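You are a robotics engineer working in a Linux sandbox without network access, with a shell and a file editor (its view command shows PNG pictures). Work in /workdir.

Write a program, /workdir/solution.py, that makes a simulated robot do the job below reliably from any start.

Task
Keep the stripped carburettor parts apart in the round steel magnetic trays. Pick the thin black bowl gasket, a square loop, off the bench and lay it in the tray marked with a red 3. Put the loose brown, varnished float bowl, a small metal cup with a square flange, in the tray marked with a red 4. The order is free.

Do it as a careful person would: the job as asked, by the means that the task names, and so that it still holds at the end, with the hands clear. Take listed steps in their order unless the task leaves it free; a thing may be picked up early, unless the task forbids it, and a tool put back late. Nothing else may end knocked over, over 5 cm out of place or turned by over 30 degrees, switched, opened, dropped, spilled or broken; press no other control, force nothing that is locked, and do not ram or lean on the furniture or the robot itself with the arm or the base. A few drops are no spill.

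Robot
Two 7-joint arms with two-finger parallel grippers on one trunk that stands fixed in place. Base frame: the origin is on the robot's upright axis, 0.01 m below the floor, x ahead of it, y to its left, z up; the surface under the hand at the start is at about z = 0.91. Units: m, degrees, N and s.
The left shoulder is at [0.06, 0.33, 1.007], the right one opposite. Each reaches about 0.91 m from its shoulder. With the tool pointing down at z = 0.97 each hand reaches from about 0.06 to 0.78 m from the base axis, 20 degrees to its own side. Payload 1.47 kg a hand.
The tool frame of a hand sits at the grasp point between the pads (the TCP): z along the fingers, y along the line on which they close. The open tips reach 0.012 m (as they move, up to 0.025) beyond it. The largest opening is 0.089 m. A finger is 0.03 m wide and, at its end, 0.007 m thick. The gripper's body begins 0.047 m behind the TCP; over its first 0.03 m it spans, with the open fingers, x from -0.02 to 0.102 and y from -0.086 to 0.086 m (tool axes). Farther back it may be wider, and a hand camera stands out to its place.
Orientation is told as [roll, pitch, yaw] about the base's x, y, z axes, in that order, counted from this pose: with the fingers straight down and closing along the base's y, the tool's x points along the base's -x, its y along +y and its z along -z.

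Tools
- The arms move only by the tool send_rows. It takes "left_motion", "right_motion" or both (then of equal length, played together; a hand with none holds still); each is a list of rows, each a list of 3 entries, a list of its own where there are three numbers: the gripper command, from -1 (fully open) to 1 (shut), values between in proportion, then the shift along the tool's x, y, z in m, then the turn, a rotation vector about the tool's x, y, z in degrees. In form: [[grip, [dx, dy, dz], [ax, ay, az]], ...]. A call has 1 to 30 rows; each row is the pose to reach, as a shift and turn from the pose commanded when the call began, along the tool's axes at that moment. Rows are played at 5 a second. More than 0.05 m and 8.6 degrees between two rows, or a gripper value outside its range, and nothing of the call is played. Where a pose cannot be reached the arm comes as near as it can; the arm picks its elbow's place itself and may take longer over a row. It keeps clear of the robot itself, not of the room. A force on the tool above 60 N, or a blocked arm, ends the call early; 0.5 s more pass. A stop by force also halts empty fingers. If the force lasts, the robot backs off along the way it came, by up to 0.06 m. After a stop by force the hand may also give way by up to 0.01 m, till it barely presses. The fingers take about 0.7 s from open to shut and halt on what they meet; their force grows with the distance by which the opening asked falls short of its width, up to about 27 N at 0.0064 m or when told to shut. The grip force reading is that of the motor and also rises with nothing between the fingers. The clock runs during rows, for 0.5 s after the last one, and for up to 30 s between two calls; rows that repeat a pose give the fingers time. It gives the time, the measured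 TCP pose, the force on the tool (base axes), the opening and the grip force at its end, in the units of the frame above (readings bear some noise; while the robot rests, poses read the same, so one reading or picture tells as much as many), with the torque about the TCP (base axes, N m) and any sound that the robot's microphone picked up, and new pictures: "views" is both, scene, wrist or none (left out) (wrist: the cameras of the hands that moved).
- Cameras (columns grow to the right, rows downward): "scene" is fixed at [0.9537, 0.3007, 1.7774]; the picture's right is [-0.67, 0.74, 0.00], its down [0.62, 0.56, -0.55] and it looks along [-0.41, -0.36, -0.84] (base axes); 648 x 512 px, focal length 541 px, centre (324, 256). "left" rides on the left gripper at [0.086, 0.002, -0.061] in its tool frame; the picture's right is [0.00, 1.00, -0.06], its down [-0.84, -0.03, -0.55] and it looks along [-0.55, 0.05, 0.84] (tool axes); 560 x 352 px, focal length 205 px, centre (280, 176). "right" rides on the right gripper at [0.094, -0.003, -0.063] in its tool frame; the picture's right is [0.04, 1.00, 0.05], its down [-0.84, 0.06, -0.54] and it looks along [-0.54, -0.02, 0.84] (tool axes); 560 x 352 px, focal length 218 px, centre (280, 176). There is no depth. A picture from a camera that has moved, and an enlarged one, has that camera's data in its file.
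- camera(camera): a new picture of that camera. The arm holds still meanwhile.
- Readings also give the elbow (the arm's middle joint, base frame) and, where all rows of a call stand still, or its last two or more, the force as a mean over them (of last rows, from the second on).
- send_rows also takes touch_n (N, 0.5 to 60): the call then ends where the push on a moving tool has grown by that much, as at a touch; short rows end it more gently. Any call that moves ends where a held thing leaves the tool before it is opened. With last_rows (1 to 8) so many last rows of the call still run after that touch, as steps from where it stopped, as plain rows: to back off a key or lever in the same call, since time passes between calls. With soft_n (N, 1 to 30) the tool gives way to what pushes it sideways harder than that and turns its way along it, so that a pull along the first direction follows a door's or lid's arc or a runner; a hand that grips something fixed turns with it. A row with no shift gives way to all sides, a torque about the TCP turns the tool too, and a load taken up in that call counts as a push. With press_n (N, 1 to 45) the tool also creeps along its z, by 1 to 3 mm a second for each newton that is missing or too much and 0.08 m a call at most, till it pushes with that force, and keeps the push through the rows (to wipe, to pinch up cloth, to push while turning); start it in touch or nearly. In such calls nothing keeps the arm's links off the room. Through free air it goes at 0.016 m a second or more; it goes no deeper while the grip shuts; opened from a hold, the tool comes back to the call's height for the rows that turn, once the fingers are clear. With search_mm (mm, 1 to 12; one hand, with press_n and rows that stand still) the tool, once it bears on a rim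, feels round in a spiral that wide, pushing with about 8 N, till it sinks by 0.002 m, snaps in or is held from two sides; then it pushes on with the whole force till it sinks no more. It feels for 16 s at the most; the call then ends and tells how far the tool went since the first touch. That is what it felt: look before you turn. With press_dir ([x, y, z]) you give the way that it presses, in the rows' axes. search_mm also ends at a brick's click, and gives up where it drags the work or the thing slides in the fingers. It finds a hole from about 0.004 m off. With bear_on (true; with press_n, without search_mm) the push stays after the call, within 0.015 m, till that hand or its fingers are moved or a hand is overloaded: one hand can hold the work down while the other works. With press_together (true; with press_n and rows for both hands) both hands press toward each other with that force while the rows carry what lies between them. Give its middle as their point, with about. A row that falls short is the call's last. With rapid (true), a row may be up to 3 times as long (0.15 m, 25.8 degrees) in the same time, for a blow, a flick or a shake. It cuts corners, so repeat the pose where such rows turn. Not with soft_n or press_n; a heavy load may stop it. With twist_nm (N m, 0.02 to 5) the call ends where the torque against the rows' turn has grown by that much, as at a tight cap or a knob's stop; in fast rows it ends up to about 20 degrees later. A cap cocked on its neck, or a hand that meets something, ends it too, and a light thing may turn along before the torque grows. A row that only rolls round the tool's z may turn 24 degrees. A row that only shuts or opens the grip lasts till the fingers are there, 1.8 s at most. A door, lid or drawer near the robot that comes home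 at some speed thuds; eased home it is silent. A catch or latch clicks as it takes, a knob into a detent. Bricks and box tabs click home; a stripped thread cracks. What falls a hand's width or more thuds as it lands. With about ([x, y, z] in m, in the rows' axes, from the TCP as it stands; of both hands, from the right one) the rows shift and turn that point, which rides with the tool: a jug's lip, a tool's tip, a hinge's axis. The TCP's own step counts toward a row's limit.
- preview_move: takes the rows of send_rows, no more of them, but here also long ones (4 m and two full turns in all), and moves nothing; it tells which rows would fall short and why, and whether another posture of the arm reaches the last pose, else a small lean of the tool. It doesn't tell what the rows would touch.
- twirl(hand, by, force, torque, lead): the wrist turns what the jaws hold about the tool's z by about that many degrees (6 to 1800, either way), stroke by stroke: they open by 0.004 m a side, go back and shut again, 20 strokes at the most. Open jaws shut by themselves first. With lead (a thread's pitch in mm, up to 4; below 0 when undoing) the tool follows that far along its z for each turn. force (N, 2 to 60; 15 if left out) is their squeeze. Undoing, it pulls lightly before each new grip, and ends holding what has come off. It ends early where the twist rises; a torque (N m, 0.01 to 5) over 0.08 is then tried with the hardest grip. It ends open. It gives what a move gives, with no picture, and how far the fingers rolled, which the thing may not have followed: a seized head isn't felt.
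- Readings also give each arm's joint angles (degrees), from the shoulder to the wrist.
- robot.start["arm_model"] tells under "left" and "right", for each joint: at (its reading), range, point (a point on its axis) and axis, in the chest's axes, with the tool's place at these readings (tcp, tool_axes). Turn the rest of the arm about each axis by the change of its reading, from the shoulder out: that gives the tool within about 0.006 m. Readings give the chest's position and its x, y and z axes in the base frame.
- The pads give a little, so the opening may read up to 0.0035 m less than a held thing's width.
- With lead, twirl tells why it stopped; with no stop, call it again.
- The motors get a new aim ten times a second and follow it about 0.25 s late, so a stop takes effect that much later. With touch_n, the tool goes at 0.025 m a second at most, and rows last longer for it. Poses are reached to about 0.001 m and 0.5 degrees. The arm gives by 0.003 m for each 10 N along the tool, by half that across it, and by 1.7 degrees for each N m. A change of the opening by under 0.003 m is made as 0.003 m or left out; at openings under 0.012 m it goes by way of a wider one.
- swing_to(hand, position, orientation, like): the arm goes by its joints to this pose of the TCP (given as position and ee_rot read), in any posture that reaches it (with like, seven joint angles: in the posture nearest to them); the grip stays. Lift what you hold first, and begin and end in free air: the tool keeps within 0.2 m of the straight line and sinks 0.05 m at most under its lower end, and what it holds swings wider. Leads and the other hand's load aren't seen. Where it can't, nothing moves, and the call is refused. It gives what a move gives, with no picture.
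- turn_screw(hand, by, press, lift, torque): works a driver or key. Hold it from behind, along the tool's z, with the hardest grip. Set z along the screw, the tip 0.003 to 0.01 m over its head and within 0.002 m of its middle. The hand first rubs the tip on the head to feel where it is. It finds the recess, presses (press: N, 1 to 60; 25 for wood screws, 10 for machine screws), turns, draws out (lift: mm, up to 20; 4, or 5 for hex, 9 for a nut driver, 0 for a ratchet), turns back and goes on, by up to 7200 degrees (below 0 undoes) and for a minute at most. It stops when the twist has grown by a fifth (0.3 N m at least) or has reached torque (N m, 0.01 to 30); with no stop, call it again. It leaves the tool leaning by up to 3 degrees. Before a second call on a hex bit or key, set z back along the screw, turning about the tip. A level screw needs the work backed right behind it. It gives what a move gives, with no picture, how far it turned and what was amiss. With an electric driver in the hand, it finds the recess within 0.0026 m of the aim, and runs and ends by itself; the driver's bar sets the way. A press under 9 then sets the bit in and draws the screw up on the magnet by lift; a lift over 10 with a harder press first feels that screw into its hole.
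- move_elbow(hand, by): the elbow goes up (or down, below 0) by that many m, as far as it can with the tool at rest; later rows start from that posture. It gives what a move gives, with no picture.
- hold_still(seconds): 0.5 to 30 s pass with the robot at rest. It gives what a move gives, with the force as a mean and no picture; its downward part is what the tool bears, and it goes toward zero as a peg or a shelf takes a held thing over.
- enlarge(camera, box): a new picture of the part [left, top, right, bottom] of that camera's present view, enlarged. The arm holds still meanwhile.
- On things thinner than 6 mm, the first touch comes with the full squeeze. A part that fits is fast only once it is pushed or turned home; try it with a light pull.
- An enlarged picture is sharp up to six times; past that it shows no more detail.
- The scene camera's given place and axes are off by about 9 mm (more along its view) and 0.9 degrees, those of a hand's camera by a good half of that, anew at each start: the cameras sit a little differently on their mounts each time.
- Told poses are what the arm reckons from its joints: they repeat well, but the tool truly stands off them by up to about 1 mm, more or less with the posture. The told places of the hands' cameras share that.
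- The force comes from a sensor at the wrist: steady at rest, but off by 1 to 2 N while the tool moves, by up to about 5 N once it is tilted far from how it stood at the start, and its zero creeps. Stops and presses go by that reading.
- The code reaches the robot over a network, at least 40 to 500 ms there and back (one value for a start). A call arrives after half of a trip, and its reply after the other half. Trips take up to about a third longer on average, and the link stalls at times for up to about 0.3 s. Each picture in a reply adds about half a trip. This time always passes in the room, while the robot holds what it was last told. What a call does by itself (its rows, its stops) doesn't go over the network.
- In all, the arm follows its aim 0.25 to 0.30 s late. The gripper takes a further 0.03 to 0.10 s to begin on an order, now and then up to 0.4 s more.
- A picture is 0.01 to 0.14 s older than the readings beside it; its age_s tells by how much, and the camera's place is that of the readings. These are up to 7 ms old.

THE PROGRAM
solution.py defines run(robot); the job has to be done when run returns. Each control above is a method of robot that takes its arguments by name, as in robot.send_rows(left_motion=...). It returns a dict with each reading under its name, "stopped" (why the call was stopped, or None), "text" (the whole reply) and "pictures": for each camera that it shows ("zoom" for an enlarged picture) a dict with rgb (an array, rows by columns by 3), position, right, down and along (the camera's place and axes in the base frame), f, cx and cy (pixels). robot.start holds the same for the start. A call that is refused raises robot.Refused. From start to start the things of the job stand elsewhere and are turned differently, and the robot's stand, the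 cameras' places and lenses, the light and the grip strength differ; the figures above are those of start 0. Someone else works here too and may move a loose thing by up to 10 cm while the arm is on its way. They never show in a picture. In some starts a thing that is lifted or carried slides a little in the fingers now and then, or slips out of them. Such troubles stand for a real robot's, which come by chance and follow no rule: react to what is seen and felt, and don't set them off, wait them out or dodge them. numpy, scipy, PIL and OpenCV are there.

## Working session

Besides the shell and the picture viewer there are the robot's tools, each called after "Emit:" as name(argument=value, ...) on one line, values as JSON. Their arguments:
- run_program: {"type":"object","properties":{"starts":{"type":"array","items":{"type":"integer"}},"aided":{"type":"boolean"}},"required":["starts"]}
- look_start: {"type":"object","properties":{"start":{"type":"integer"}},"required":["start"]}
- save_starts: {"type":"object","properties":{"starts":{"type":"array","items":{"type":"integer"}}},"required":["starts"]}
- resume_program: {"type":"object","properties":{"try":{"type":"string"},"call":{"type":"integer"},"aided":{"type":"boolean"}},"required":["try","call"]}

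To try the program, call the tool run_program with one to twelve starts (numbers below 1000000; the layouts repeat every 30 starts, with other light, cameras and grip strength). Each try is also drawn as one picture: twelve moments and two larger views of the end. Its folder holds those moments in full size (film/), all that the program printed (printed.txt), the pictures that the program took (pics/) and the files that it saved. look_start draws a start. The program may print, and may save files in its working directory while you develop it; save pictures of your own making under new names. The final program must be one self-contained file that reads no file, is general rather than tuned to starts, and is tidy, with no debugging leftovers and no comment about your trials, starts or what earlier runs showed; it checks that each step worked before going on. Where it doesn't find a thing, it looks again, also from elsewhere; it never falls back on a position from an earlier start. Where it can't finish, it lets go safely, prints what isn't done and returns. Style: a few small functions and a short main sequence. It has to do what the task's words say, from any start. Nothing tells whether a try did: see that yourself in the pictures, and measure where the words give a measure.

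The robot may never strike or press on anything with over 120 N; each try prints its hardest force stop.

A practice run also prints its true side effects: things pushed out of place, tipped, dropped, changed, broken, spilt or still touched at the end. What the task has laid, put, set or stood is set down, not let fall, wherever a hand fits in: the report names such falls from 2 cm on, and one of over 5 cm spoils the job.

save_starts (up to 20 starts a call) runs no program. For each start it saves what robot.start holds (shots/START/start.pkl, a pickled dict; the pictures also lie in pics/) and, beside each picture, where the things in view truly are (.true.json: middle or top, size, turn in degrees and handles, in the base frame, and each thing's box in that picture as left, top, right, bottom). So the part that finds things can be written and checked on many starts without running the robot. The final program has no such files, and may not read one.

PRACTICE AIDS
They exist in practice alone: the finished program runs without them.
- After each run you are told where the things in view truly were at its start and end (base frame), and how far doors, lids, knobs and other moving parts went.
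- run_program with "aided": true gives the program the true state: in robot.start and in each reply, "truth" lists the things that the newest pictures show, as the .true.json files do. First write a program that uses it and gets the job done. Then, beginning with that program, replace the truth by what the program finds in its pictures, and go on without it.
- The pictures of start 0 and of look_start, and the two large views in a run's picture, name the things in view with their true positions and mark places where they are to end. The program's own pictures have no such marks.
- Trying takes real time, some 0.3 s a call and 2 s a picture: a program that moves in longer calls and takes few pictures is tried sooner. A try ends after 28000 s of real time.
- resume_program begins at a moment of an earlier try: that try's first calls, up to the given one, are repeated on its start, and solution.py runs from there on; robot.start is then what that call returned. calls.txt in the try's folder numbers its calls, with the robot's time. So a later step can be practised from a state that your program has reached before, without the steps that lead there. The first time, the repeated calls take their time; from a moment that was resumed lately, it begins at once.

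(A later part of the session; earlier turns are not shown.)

```bash
cd /workdir && cat dev/build.sh && wc -l dev/p*.py && cat dev/p1_head.py dev/p2_arm.py
```

```text
# build.sh [final|extra.py]
cd /workdir/dev; P="p1_head.py p2_arm.py p3_see.py p3_world.py p4_plan.py p5_act.py"
if [ "$1" = final ]; then cat $P | python -c "import sys;print(sys.stdin.read().rstrip())" > ../solution.py; else cat $P p9_spy.py $@ > ../solution.py; fi
python -m py_compile ../solution.py && wc -l ../solution.py
   93 dev/p1_head.py
   97 dev/p2_arm.py
  235 dev/p3_see.py
   64 dev/p3_truth.py
  128 dev/p3_world.py
  201 dev/p4_plan.py
  159 dev/p5_act.py
   60 dev/p9_spy.py
 1037 total
"""Lay the bowl gasket in tray 3 and the loose float bowl in tray 4.

The trays stand at the edge of the arms' reach, so a part is picked up with the
hand already leaning, carried level and low round the carburettor bank, and set
down by touch. A hand's pose is (x, y, z, heading, lean): its camera faces the
heading, and its fingers lean that way from the vertical.
"""
from dataclasses import dataclass, replace
from itertools import product

import cv2
import numpy as np
from scipy import ndimage
from scipy.spatial.transform import Rotation

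GASKET, BOWL, TRAY = "gasket", "float bowl", "tray"
TRAY_OF = {GASKET: 3, BOWL: 4}

BENCH_HEIGHT, BENCH_DOUBT = 0.9, 0.014
TRAY_RADIUS, TRAY_FLOOR, TRAY_RIM = 0.075, 0.0115, 0.037
TRAY_WALL = ((0.0, 0.005, 0.025), (0.053, 0.062, 0.071))  # heights over the floor, inner radii
BANK_HALF_SIZES = (0.155, 0.062)
BANK_PROFILE = ((0.03, 0.045, 0.066, 0.085, 0.086), (0.128, 0.122, 0.085, 0.03, 0.0))  # half widths, heights
PART_RADIUS, BOWL_HEIGHT = 0.047, 0.058
CARRY_HEIGHT = {GASKET: 0.058, BOWL: 0.068}
GOOD_MATCH = {GASKET: 0.45, BOWL: 0.36, TRAY: 0.38}
TIPPING_RADIUS = 0.056  # a gasket on a rim tips into the tray if its middle is within this radius
MAY_MOVE = 0.115

FULL_OPENING = 0.0888
LEANS = (15, 20, 25, 30, 33, 36, 38, 40, 42)
WRIST_REACH = 0.645
TOOL_DOWN = np.diag([-1.0, 1.0, -1.0])
UP = np.array([0.0, 0.0, 1.0, 0.0, 0.0])
POSE_METRES = np.array([1.0, 1.0, 1.0, 0.002, 0.002])
LOOKOUTS = {  # a hand rests at the last of its lookouts
    "left": [(0.38, 0.2, 1.2, -30, 15), (0.62, 0.42, 1.2, 0, 50), (0.42, 0.36, 1.2, -25, 45)],
    "right": [(0.38, -0.2, 1.2, 30, 15), (0.6, -0.1, 1.2, 15, 50), (0.42, -0.36, 1.2, 25, 45)],
}
LOOKOUT_SHIFTS = [(0, 0, 0, 0, 0), (0.04, 0.08, 0, 15, -6), (0.02, -0.08, 0, -15, 4)]


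class Failed(Exception):
    """A step did not work out."""


@dataclass(eq=False)
class Seen:
    """A thing's middle, the height that it rests on, its turn and how well it matched."""
    xy: np.ndarray
    z: float
    yaw: float = 0.0
    score: float = 0.0
    leans_on: "Seen" = None


class Grid:
    """A square raster on a level plane; columns run along x and rows along y."""

    def __init__(self, middle, half, cell):
        self.middle, self.half, self.cell, self.size = middle, half, cell, 2 * round(half / cell) + 1
        self.origin = np.asarray(middle, float) - cell * (self.size // 2)

    def points(self):
        steps = self.cell * np.arange(self.size)
        return self.origin + np.dstack(np.meshgrid(steps, steps))

    def index(self, xy):
        cells = np.clip(np.rint((xy - self.origin) / self.cell).astype(int), 0, self.size - 1)
        return cells[..., 1], cells[..., 0]


WORK = Grid((0.6, 0.15), 0.7, 0.005)


def turned(xy, degrees):
    """Points turned about the vertical."""
    xy, c, s = np.asarray(xy, float), np.cos(np.radians(degrees)), np.sin(np.radians(degrees))
    return np.stack([c * xy[..., 0] - s * xy[..., 1], s * xy[..., 0] + c * xy[..., 1]], -1)


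def wrapped(degrees):
    return (degrees + 180.0) % 360.0 - 180.0


def length(vectors):
    return np.linalg.norm(vectors, axis=-1)


def best_of(found, least=-np.inf):
    return max((seen for seen in found if seen and seen.score > least), key=lambda seen: seen.score, default=None)


# ---------------------------------------------------------------- arms

def tool_axes(heading, lean):
    turn = Rotation.from_euler("yz", [-lean, heading], degrees=True)
    return turn.as_matrix() @ np.diag([1.0, -1.0, -1.0])


class Arm:
    def __init__(self, robot, side):
        self.robot, self.side, self.reading = robot, side, robot.start
        self.sign = 1 if side == "left" else -1
        self.shoulder = np.add(robot.start["chest position"], robot.start["arm_model"][side]["point"][0])
        self.grip, self.camera = -1.0, Camera(self)

    def read(self, name):
        return np.array(self.reading[f"{self.side}_{name}"])

    def axes(self):
        return Rotation.from_euler("xyz", self.read("ee_rot"), degrees=True).as_matrix() @ TOOL_DOWN

    def bearing(self, places):
        """The direction from the shoulder to these places."""
        return np.degrees(np.arctan2(places[..., 1] - self.shoulder[1], places[..., 0] - self.shoulder[0]))

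    def unwound(self, heading, place):
        """The same heading, counted so that the wrist is turned by under half a turn."""
        return self.bearing(place) + wrapped(heading - self.bearing(place))

    def pose(self):
        place, axes = self.read("position"), self.axes()
        heading, lean = np.degrees(np.arctan2([axes[0, 1], axes[2, 0]], [-axes[1, 1], -axes[2, 2]]))
        return np.array([*place, self.unwound(heading, place), lean])

    def stretch(self, poses):
        """How far the wrist joint is from the shoulder in these poses."""
        heading, lean = np.radians(poses[..., 3]), np.radians(poses[..., 4])
        along = np.stack([np.sin(lean) * np.cos(heading), np.sin(lean) * np.sin(heading), -np.cos(lean)], -1)
        flange = poses[..., :3] - 0.247 * along - self.shoulder
        return np.hypot((flange * along).sum(-1), length(np.cross(flange, along)) - 0.076)

    def drawn_in(self, pose):
        """The pose, drawn toward the shoulder as far as the reach demands."""
        excess = max(self.stretch(pose) - WRIST_REACH, 0.0)
        return np.r_[pose[:2] - turned((1.05 * excess, 0), self.bearing(pose)), pose[2:]]

    def motion(self, poses):
        place, axes = self.read("position"), self.axes()
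        return {f"{self.side}_motion": [
            [self.grip, (axes.T @ (self.drawn_in(pose)[:3] - place)).tolist(),
             Rotation.from_matrix(axes.T @ tool_axes(*pose[3:])).as_rotvec(degrees=True).tolist()]
            for pose in poses]}

    def can_follow(self, poses):
        try:
            return "fall short" not in self.robot.preview_move(**self.motion(poses))["text"]
        except self.robot.Refused:
            return False

    def move(self, *poses, step=0.04, **options):
        """Go through the poses at an even pace; gives the reason if it was stopped."""
        way = np.array([self.pose(), *poses])
        legs = np.diff(way, axis=0)
        marks = np.r_[0, np.cumsum(np.maximum(length(legs[:, :3]) / step, length(legs[:, 3:]) / 7) + 1e-6)]
        ticks = np.linspace(0, marks[-1], int(np.ceil(marks[-1])) + 1)[1:]
        rows = np.column_stack([np.interp(ticks, marks, column) for column in way.T])
        for batch in np.array_split(rows, -(-len(rows) // 30)):
            self.reading = self.robot.send_rows(**self.motion(batch), **options)
            if self.reading["stopped"]:
                return self.reading["stopped"]
        return None

    def go(self, *poses, **options):
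        """A move that must not be stopped."""
        stopped = self.move(*poses, **options)
        if stopped:
            raise Failed(stopped)

    def set_opening(self, opening):
        self.grip = float(np.clip(1 - 2 * opening / FULL_OPENING, -1, 1))
        self.reading = self.robot.send_rows(**{f"{self.side}_motion": [[self.grip, [0, 0, 0], [0, 0, 0]]]})

    def rise(self, z):
        pose = self.pose()
        if pose[2] < z - 0.005:
            self.move(pose + (z - pose[2]) * UP)

    def swing(self, pose):
        """Go through free air to a pose, ending with the elbow up."""
        turn = Rotation.from_matrix(tool_axes(*pose[3:]) @ TOOL_DOWN).as_euler("xyz", degrees=True)
        posture = [-self.sign * float(self.bearing(pose)), -40, 0, 130, 0, 60, 0]
        try:
            self.reading = self.robot.swing_to(hand=self.side, position=pose[:3].tolist(),
                                               orientation=turn.tolist(), like=posture)
        except self.robot.Refused:
            self.move(pose)
```

```bash
cd /workdir && cat dev/p3_see.py dev/p3_world.py
```

```text
# ---------------------------------------------------------------- pictures

def pixels(picture, xy, z):
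    rays = np.insert(np.asarray(xy, float), 2, z, -1) - picture["position"]
    depth = np.maximum(rays @ picture["along"], 1e-3)[..., None]
    return rays @ np.c_[picture["right"], picture["down"]] * picture["f"] / depth + (picture["cx"], picture["cy"])


def top_view(picture, image, grid, z, border=cv2.BORDER_CONSTANT):
    """An image as from straight above, true to scale for whatever lies at height z."""
    where = pixels(picture, grid.points(), z).astype(np.float32)
    return cv2.remap(image.astype(np.float32), where, None, cv2.INTER_LINEAR, borderMode=border)


def in_view(picture, grid, z):
    return top_view(picture, np.ones(picture["rgb"].shape[:2]), grid, z)


def blurred(image, sigma):
    return cv2.GaussianBlur(image.astype(np.float32), (0, 0), sigma)


def tones(picture):
    """Colours on a log scale, where differences do not depend on the light."""
    return np.log(picture["rgb"].astype(np.float32) + 12)


def roughness(picture):
    """From 0 where a picture is smooth to 1 where it is full of edges."""
    slope = length(np.dstack(np.gradient(blurred(tones(picture).mean(2), 1))))
    return np.minimum(blurred(slope, 1.5) / 0.06, 1)


def wood(picture):
    """Where a picture shows the smooth, warm-coloured bench."""
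    smooth = blurred(tones(picture), 1)
    grey, warmth = smooth.mean(2), np.clip(100 * (smooth @ (0.7, 0.3, -1)) + 80, 0, 255).astype(np.uint8)
    warm = warmth > cv2.threshold(warmth, 0, 1, cv2.THRESH_OTSU)[0] - 3
    light = grey > np.median(grey[warm]) - 0.6
    return ndimage.binary_opening(warm & light & (roughness(picture) < 0.75), iterations=4)


def bench_maps(pictures, z):
    """Where no picture sees bare wood through height z, and how rough what stands there looks."""
    covered = 1 - np.max([top_view(picture, wood(picture), WORK, z) for picture in pictures], 0)
    rough = sum(top_view(picture, roughness(picture), WORK, z) for picture in pictures)
    return covered, covered * rough / (0.5 + sum(in_view(picture, WORK, z) for picture in pictures))


def line_field(picture, grid, z, dark_lines):
    """Edges, or thin dark lines, in a top view: complex numbers of size up to 1, at twice the line's angle."""
    view = blurred(top_view(picture, tones(picture), grid, z, cv2.BORDER_REPLICATE), 0.8)
    if dark_lines:
        window = np.ones((2 * round(0.004 / grid.cell) + 1,) * 2)
        dy, dx = np.gradient(blurred(cv2.morphologyEx(view.max(2), cv2.MORPH_BLACKHAT, window), 0.001 / grid.cell))
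        ddy, ddx = np.gradient(dx + 1j * dy)
        field, faint = ddx + 1j * ddy, 15 * grid.cell
    else:
        dy, dx = np.gradient(view, axis=(0, 1))
        field, faint = -((dx + 1j * dy) ** 2).mean(2), 0.04 ** 2
    return field / (abs(field) + faint) * in_view(picture, grid, z)


def dashes(*lines):
    """Short pieces (start, end) along lines whose corners are given in mm, and along their mirror images."""
    pieces = []
    for line in lines:
        for start, end in zip(line, line[1:]):
            marks = np.linspace(start, end, 2 + int(length(np.subtract(end, start)) / 5)) / 1000
            pieces += zip(marks, marks[1:])
    return np.vstack([pieces, np.multiply(pieces, (-1, 1, 1))])


OUTLINES = {
    TRAY: dashes([(*turned((74.5, 0), angle), 34) for angle in range(-90, 91, 6)]),
    GASKET: dashes([(0, -28.5, 1), (32.5, -28.5, 1), (32.5, 28.5, 1), (0, 28.5, 1)]),
    BOWL: dashes([(0, -32, 3), (35.7, -32, 3), (35.7, 30, 3), (6, 34, 3)],  # flange
                 [(0, -26.3, 12), (22, -26.3, 12), (30, -19, 12), (33, 0, 22), (31, 13, 22), (25, 23, 22), (6, 27, 22)],
                 [(0, -5.5, 41), (17, -6, 41)], [(0, 0, 41), (17, 0.5, 41)], [(5, 3, 41), (5, 20, 41)]),  # drain
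}
SAME_AFTER_TURN = {TRAY: 1, GASKET: 180, BOWL: 360}
DIGIT_STROKES_MM = {
    1: [(-2, 7.5), (2.3, 8), (-2.2, -8), (-6, -7.7), (1.5, -9)],
    2: [(-5.8, 6), (-5.3, 8.7), (0.3, 9), (2.5, 6), (1.5, 1.5), (-4.8, -8), (4.6, -5.5)],
    3: [(-4.6, 5.5), (-4.2, 8), (-0.5, 8.6), (2.9, 6.5), (2.5, 2.7), (-2.5, 0.5), (1.2, -1), (1.7, -4.5),
        (-1, -8), (-4, -8.4), (-7.3, -7.3), (-7.1, -4.8)],
    4: [(1.6, -7.5), (1.6, 9.8), (-6.8, -4.7), (4.6, -2.7)],
}


def peaks(scores, yaws, grid, z, count, apart):
    """The best separate places in a stack of score maps, one map for each turn."""
    best, found = np.max(scores, 0), []
    for _ in range(count):
        row, column = np.unravel_index(best.argmax(), best.shape)
        yaw = yaws[np.argmax([score[row, column] for score in scores])]
        found.append(Seen(grid.origin + grid.cell * np.array((column, row)), z, yaw, best[row, column]))
        cv2.circle(best, (int(column), int(row)), round(apart / grid.cell), -1, -1)
    return found


def correlated(image, kernel):
    return cv2.filter2D(image.astype(np.float32), -1, kernel)


def match(picture, name, area, z, count=1, yaws=range(0, 360, 6)):
    """Places in an area where the picture shows the outline of this thing, resting at height z."""
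    outline, eye = OUTLINES[name], picture["position"] - np.r_[area.middle, z]
    foot, yaws = outline[..., 2].min(), np.unique(np.mod(yaws, SAME_AFTER_TURN[name]))
    parallax = (eye[2] - foot) / (eye[2] - outline[..., 2:])
    shapes = [eye[:2] + parallax * (turned(outline, yaw) - eye[:2]) for yaw in yaws]
    stamp = Grid((0, 0), np.abs(shapes).max() + area.cell, area.cell)
    grid = Grid(area.middle, area.half + stamp.half, area.cell)
    field = line_field(picture, grid, z + foot, name == GASKET)
    filled = blurred(abs(field), 0.01 / grid.cell)
    weight = np.clip({GASKET: 1.5 - 2.5 * filled, BOWL: 2.5 * filled, TRAY: 1}[name], 0, 1)
    weight, scores = weight * (length(grid.points() - area.middle) < area.half), []
    for pieces in shapes:
        kernel, run = np.zeros((stamp.size,) * 2, complex), (pieces[:, 1] - pieces[:, 0]) @ (1, 1j)
        np.add.at(kernel, stamp.index(pieces.mean(1)), (run / abs(run)) ** 2 / len(run))
        scores.append(weight * (correlated(field.real, kernel.real) + correlated(field.imag, kernel.imag)))
    return peaks(scores, yaws, grid, z, count, 1.7 * stamp.half)


def refine(picture, name, guess, z):
    """A finer match round a guess, allowing for the thing to look a little nearer or farther than it should."""
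    yaws = guess.yaw + np.add.outer((0, 90, 180, 270), range(-9, 10, 3))
    seen = best_of(match(picture, name, Grid(guess.xy, 0.018, 0.001), z + off, yaws=yaws)[0]
                   for off in np.linspace(-0.018, 0.018, 7))
    ray = np.r_[seen.xy, seen.z + OUTLINES[name][..., 2].min()] - picture["position"]
    return replace(seen, xy=seen.xy + ray[:2] * (z - seen.z) / ray[2], z=z)


def evolve(score, limits, steps, count):
    """The best-scoring parameters within limits, bred from random ones."""
    random = np.random.default_rng(0)
    brood = random.uniform(*limits, (count, len(steps)))
    for spread in np.geomspace(1, 0.15, 12):
        best = brood[np.argsort(-score(brood))[:count // 160]]
        brood = np.vstack([best, *np.clip(best + spread * random.normal(size=(30, *best.shape)) * steps, *limits)])
    return best[0]


def leaning_corners(tray, poses):
    """The corners of gaskets that lean on a tray's rim, with a foot on the bench or on the tray's floor."""
    bearing, distance, slack, slope, skew, spin = poses.T
    within = distance < TIPPING_RADIUS
    turns = Rotation.from_euler("zyz", np.c_[spin, np.where(within, -0.65, 1) * slope, bearing + skew], degrees=True)
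    corners = np.multiply([(1, 1, 0), (-1, 1, 0), (-1, -1, 0), (1, -1, 0)], (0.032, 0.028, 0)) @ turns.inv().as_matrix()
    heights = tray.z + TRAY_FLOOR * within + slack + corners[..., 2].max(1)
    return np.c_[tray.xy + distance[:, None] * turned((1, 0), bearing), heights][:, None] + corners


def match_leaning(picture, tray):
    """The likeliest gasket that leans on a tray and is not seen edge on; it scores as its faintest wall does."""
    grid, z, eye = Grid(tray.xy, 0.18, 0.0015), tray.z + TRAY_RIM, picture["position"]
    field = line_field(picture, grid, z, True)

    def wall_scores(poses):
        rays = leaning_corners(tray, poses) - eye
        corners = eye[:2] + rays[..., :2] * (z - eye[2]) / rays[..., 2:]
        walls = np.roll(corners, 1, 1) - corners
        runs, areas = walls @ (1, -1j), abs(np.linalg.det(walls[:, None, :2]))
        lines = np.mean([field[grid.index(corners + share * walls)] for share in np.linspace(0.07, 0.93, 12)], 0)
        return (lines * (runs / abs(runs)) ** 2).real * np.minimum(areas / 0.04 ** 2, 1)

    limits = (-200, 0.03, -0.007, 25, -25, -100), (200, 0.112, 0.007, 65, 25, 100)
    best = evolve(lambda poses: wall_scores(poses).mean(1), limits, (3, 0.004, 0.003, 6, 6, 8), 50000)[None]
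    return Seen(leaning_corners(tray, best)[0, :, :2].mean(0), tray.z, score=wall_scores(best).min(), leans_on=tray)


def footprints(covered, half_sizes, z, count=1):
    """Places where a box of this size covers the bench, with bare wood round it."""
    stamp, yaws, scores = Grid((0, 0), length(half_sizes) + 0.05, WORK.cell), range(0, 180, 3), []
    for yaw in yaws:
        outside = (abs(turned(stamp.points(), -yaw)) - half_sizes).max(-1)
        box, ring = outside < 0, (0.005 < outside) & (outside < 0.03)
        scores.append(correlated(covered, box / box.sum() - ring / ring.sum()))
    return peaks(scores, yaws, WORK, z, count, 2 * half_sizes[0])


def read_digit(picture, tray):
    """How well the likeliest digit matches the red mark on a tray's floor, and that digit."""
    floor, stamp = Grid(tray.xy, 0.055, 0.0005), Grid((0, 0), 0.012, 0.0005)
    red = top_view(picture, tones(picture) @ (1, -1.5, 0.5), floor, tray.z + TRAY_FLOOR)
    red = np.maximum(red - np.median(red), 0) * (length(floor.points() - tray.xy) < floor.half)
    mark, guesses = cv2.getRectSubPix(blurred(red, 1), (65, 65), cv2.minMaxLoc(blurred(red, 14))[3]), []
    for digit, stroke in DIGIT_STROKES_MM.items():
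        for yaw in range(0, 360, 8):
            corners = np.column_stack(stamp.index(turned(stroke, yaw) / 1000)[::-1]).astype(np.int32)
            glyph = blurred(cv2.polylines(np.zeros((stamp.size,) * 2), [corners], False, 1, 3), 1.5)
            guesses.append((cv2.matchTemplate(mark, glyph, cv2.TM_CCOEFF_NORMED).max(), digit))
    return max(guesses)


class Camera:
    """A hand's camera. Its told place is some mm off, and is set right by where it sees the open fingertips."""

    FINGER_EDGES_MM = [((-15, 44.4, -10), (-15, 44.4, 8), (-1.5, 0, 0)),  # from, to and outward, in tool axes
                       ((-11, 44.4, 12.5), (12, 44.4, 12.5), (0, -1, 0)),
                       ((15, 46.4, 12.5), (15, 50.4, 12.5), (0, 0, 1)),
                       ((15, 51.4, 11), (15, 51.4, 0), (0, 1, 0))]

    def __init__(self, arm):
        self.arm, self.shift = arm, np.zeros(3)
        self.lightest = tones(arm.robot.start["pictures"][arm.side]).max(2)

    def calibrate(self, picture):
        """Find the shift that puts the dark fingers inside their edges and the lighter background outside."""
        self.lightest = np.maximum(self.lightest, tones(picture).max(2))
        probes = np.hstack([np.linspace(start, end, 6) + np.multiply.outer([[-1], [1]], outward)
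                            for start, end, outward in self.FINGER_EDGES_MM]) / 1000
        probes = np.hstack([probes, probes * (1, -1, 1)])

        def contrast(shifts):
            points = self.arm.read("position") + (probes[:, None] - shifts[:, None]) @ self.arm.axes().T
            columns, rows = np.moveaxis(pixels(picture, points[..., :2], points[..., 2]), -1, 0)
            inside, outside = ndimage.map_coordinates(self.lightest, [rows, columns], order=1, mode="nearest")
            return np.tanh(outside - inside).mean(1)

        self.shift = evolve(contrast, (-0.025, 0.025), (0.002,) * 3, 8000)

    def corrected(self, picture):
        return {**picture, "position": picture["position"] + self.arm.axes() @ self.shift}

    def picture(self):
        picture = self.arm.robot.camera(camera=self.arm.side)["pictures"][self.arm.side]
        if self.arm.read("width") > FULL_OPENING - 0.001:
            self.calibrate(picture)
        return self.corrected(picture)

    def enlarged(self, box):
        return self.corrected(self.arm.robot.enlarge(camera=self.arm.side, box=box)["pictures"]["zoom"])


# ---------------------------------------------------------------- the bench

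class World:
    """What has been seen and felt of the bench and the things on it."""

    def __init__(self, robot):
        self.robot, self.arms = robot, [Arm(robot, "left"), Arm(robot, "right")]
        self.bench, self.doubt = BENCH_HEIGHT, BENCH_DOUBT
        self.trays, self.parts, self.missed = {}, {}, []
        self.bank = self.covered = None

    def park(self, but=None):
        for arm in self.arms:
            rest = np.array(LOOKOUTS[arm.side][-1])
            if arm is not but and length((arm.pose() - rest) * POSE_METRES) > 0.02:
                arm.rise(self.bench + 0.21)
                arm.swing(rest)

    def survey(self, shift=LOOKOUT_SHIFTS[0]):
        """Look over the whole bench with both hands' cameras; a shift gives other points of view."""
        pictures, rims = [], []
        self.park()
        for arm in self.arms:
            for lookout in LOOKOUTS[arm.side]:
                arm.move(np.add(lookout, shift))
                pictures.append(arm.camera.picture())
                rims += self.find_trays(arm, pictures[-1])
            self.park()
        for tray in self.trays.values():
            tray.xy = np.median([rim.xy for rim in rims if length(rim.xy - tray.xy) < MAY_MOVE] or [tray.xy], 0)
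        self.bank = footprints(bench_maps(pictures, self.bench + 0.04)[1], BANK_HALF_SIZES, self.bench)[0]
        self.covered, rough = bench_maps(pictures, self.bench + 0.01)
        self.parts[GASKET] = best_of([self.find_gasket(pictures), self.find_leaning_gasket(pictures)])
        self.parts[BOWL] = self.find_bowl(pictures, rough)

    def find_trays(self, arm, picture):
        """The trays' rims in a picture; new trays are enlarged to read their numbers."""
        guesses = match(picture, TRAY, Grid(WORK.middle, 0.7, 0.003), self.bench, 5)
        rims = [refine(picture, TRAY, guess, self.bench) for guess in guesses if guess.score > 0.68]
        for rim in rims:
            if all(length(rim.xy - tray.xy) > MAY_MOVE for tray in self.trays.values()):
                floor = pixels(picture, rim.xy + turned((0.06, 0), np.arange(0, 360, 30)), rim.z + TRAY_FLOOR)
                box = np.clip([floor.min(0), floor.max(0)], 0, picture["rgb"].shape[1::-1]).astype(int)
                likeness, digit = read_digit(arm.camera.enlarged(box.ravel().tolist()), rim)
                if likeness > (self.trays[digit].score if digit in self.trays else 0.83):
                    self.trays[digit] = replace(rim, score=likeness)
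        return rims

    def find_gasket(self, pictures):
        """Of the pictures that agree with the best match, the one from most nearly above gives the place."""
        found = {}
        for picture in pictures:
            guess = best_of(map(self.as_loop, match(picture, GASKET, Grid(WORK.middle, 0.6, 0.002), self.bench, 3)))
            seen = self.as_loop(refine(picture, GASKET, guess, self.support(guess.xy)))
            found[seen] = length(seen.xy - picture["position"][:2])
        best = best_of(found, GOOD_MATCH[GASKET])
        return best and min((seen for seen in found if seen.score > 0.8 * best.score
                             and length(seen.xy - best.xy) < PART_RADIUS), key=found.get)

    def as_loop(self, seen):
        """A match counts for less where neither wood nor a tray shows through its middle."""
        filled = 0 if self.tray_under(seen.xy) else blurred(self.covered, 2)[WORK.index(seen.xy)]
        return replace(seen, score=seen.score * (1 - 0.3 * filled))

    def find_leaning_gasket(self, pictures):
        return best_of((match_leaning(picture, tray) for picture, tray in product(pictures, self.trays.values())
                        if in_view(picture, Grid(tray.xy, 0.05, 0.05), tray.z).any()), GOOD_MATCH[GASKET])

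    def find_bowl(self, pictures, rough):
        """The bowl is a glinting lump of the right outline, by itself on the bench or in a tray."""
        lumps = footprints(rough * (self.heights(BOWL, 0.01) < self.bench + 0.02), (0.035, 0.035), self.bench, 5)
        lumps += [replace(tray, score=rough[length(WORK.points() - tray.xy) < 0.03].mean())
                  for tray in self.trays.values()]
        gasket, found = self.parts[GASKET], []
        for lump in lumps:
            within_reach = min(length(lump.xy - arm.shoulder[:2]) for arm in self.arms) < 0.92
            if lump.score > 0.4 and within_reach and not (gasket and length(lump.xy - gasket.xy) < PART_RADIUS):
                area = Grid(lump.xy, 0.025, 0.002)
                views = [match(picture, BOWL, area, self.support(lump.xy))[0] for picture in pictures]
                likeness = lump.score + sum(sorted(view.score for view in views)[-2:])
                found.append(replace(best_of(views), score=likeness))
        return best_of(found, 1.27)

    def look(self, arm, name, xy):
        """A close look for a thing that was last seen at this place."""
        picture, z = arm.camera.picture(), self.bench if name == TRAY else self.support(xy)
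        seen = refine(picture, name, match(picture, name, Grid(xy, MAY_MOVE, 0.002), z)[0], z)
        if seen.score < GOOD_MATCH[name]:
            raise Failed(f"the {name} is not where it was")
        return seen

    def tray_under(self, xy):
        return next((tray for tray in self.trays.values() if length(tray.xy - xy) < TRAY_RADIUS - 0.005), None)

    def support(self, xy):
        return self.bench + (TRAY_FLOOR if self.tray_under(xy) else 0)

    def in_tray(self, name):
        part, tray = self.parts[name], self.trays.get(TRAY_OF[name])
        return bool(part and tray and not part.leans_on) and length(part.xy - tray.xy) < 0.035

    def felt(self, surprise):
        """The first touch that comes about where the bench should be settles its height."""
        if self.doubt == BENCH_DOUBT and abs(surprise) < BENCH_DOUBT:
            self.bench, self.doubt = self.bench + surprise, 0.004

    def heights(self, name, margin):
        """A map of how high the things other than this part stand, grown sideways by a margin."""
        points = WORK.points()
        along, across = np.moveaxis(abs(turned(points - self.bank.xy, -self.bank.yaw)) - margin, -1, 0)
        heights = np.interp(across, *BANK_PROFILE) * (along < BANK_HALF_SIZES[0])
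        discs = [(tray.xy, TRAY_RADIUS, TRAY_RIM) for tray in self.trays.values()]
        if name != BOWL and self.parts[BOWL]:
            discs.append((self.parts[BOWL].xy, PART_RADIUS, BOWL_HEIGHT + TRAY_FLOOR))
        for xy, radius, height in discs:
            heights = np.maximum(heights, height * (length(points - xy) < radius + margin))
        return self.bench + heights

    def height_maps(self, name):
        return [self.heights(name, margin) for margin in (0.005, 0.015, 0.03)]

    def free_spot(self):
        """A place on bare bench that both hands reach."""
        points, room = WORK.points(), WORK.cell * ndimage.distance_transform_edt(self.covered < 0.5)
        unfit = length(points - (0.45, 0)) - 10 * np.minimum(room, 0.09)
        return points.reshape(-1, 2)[unfit.argmin()]
```

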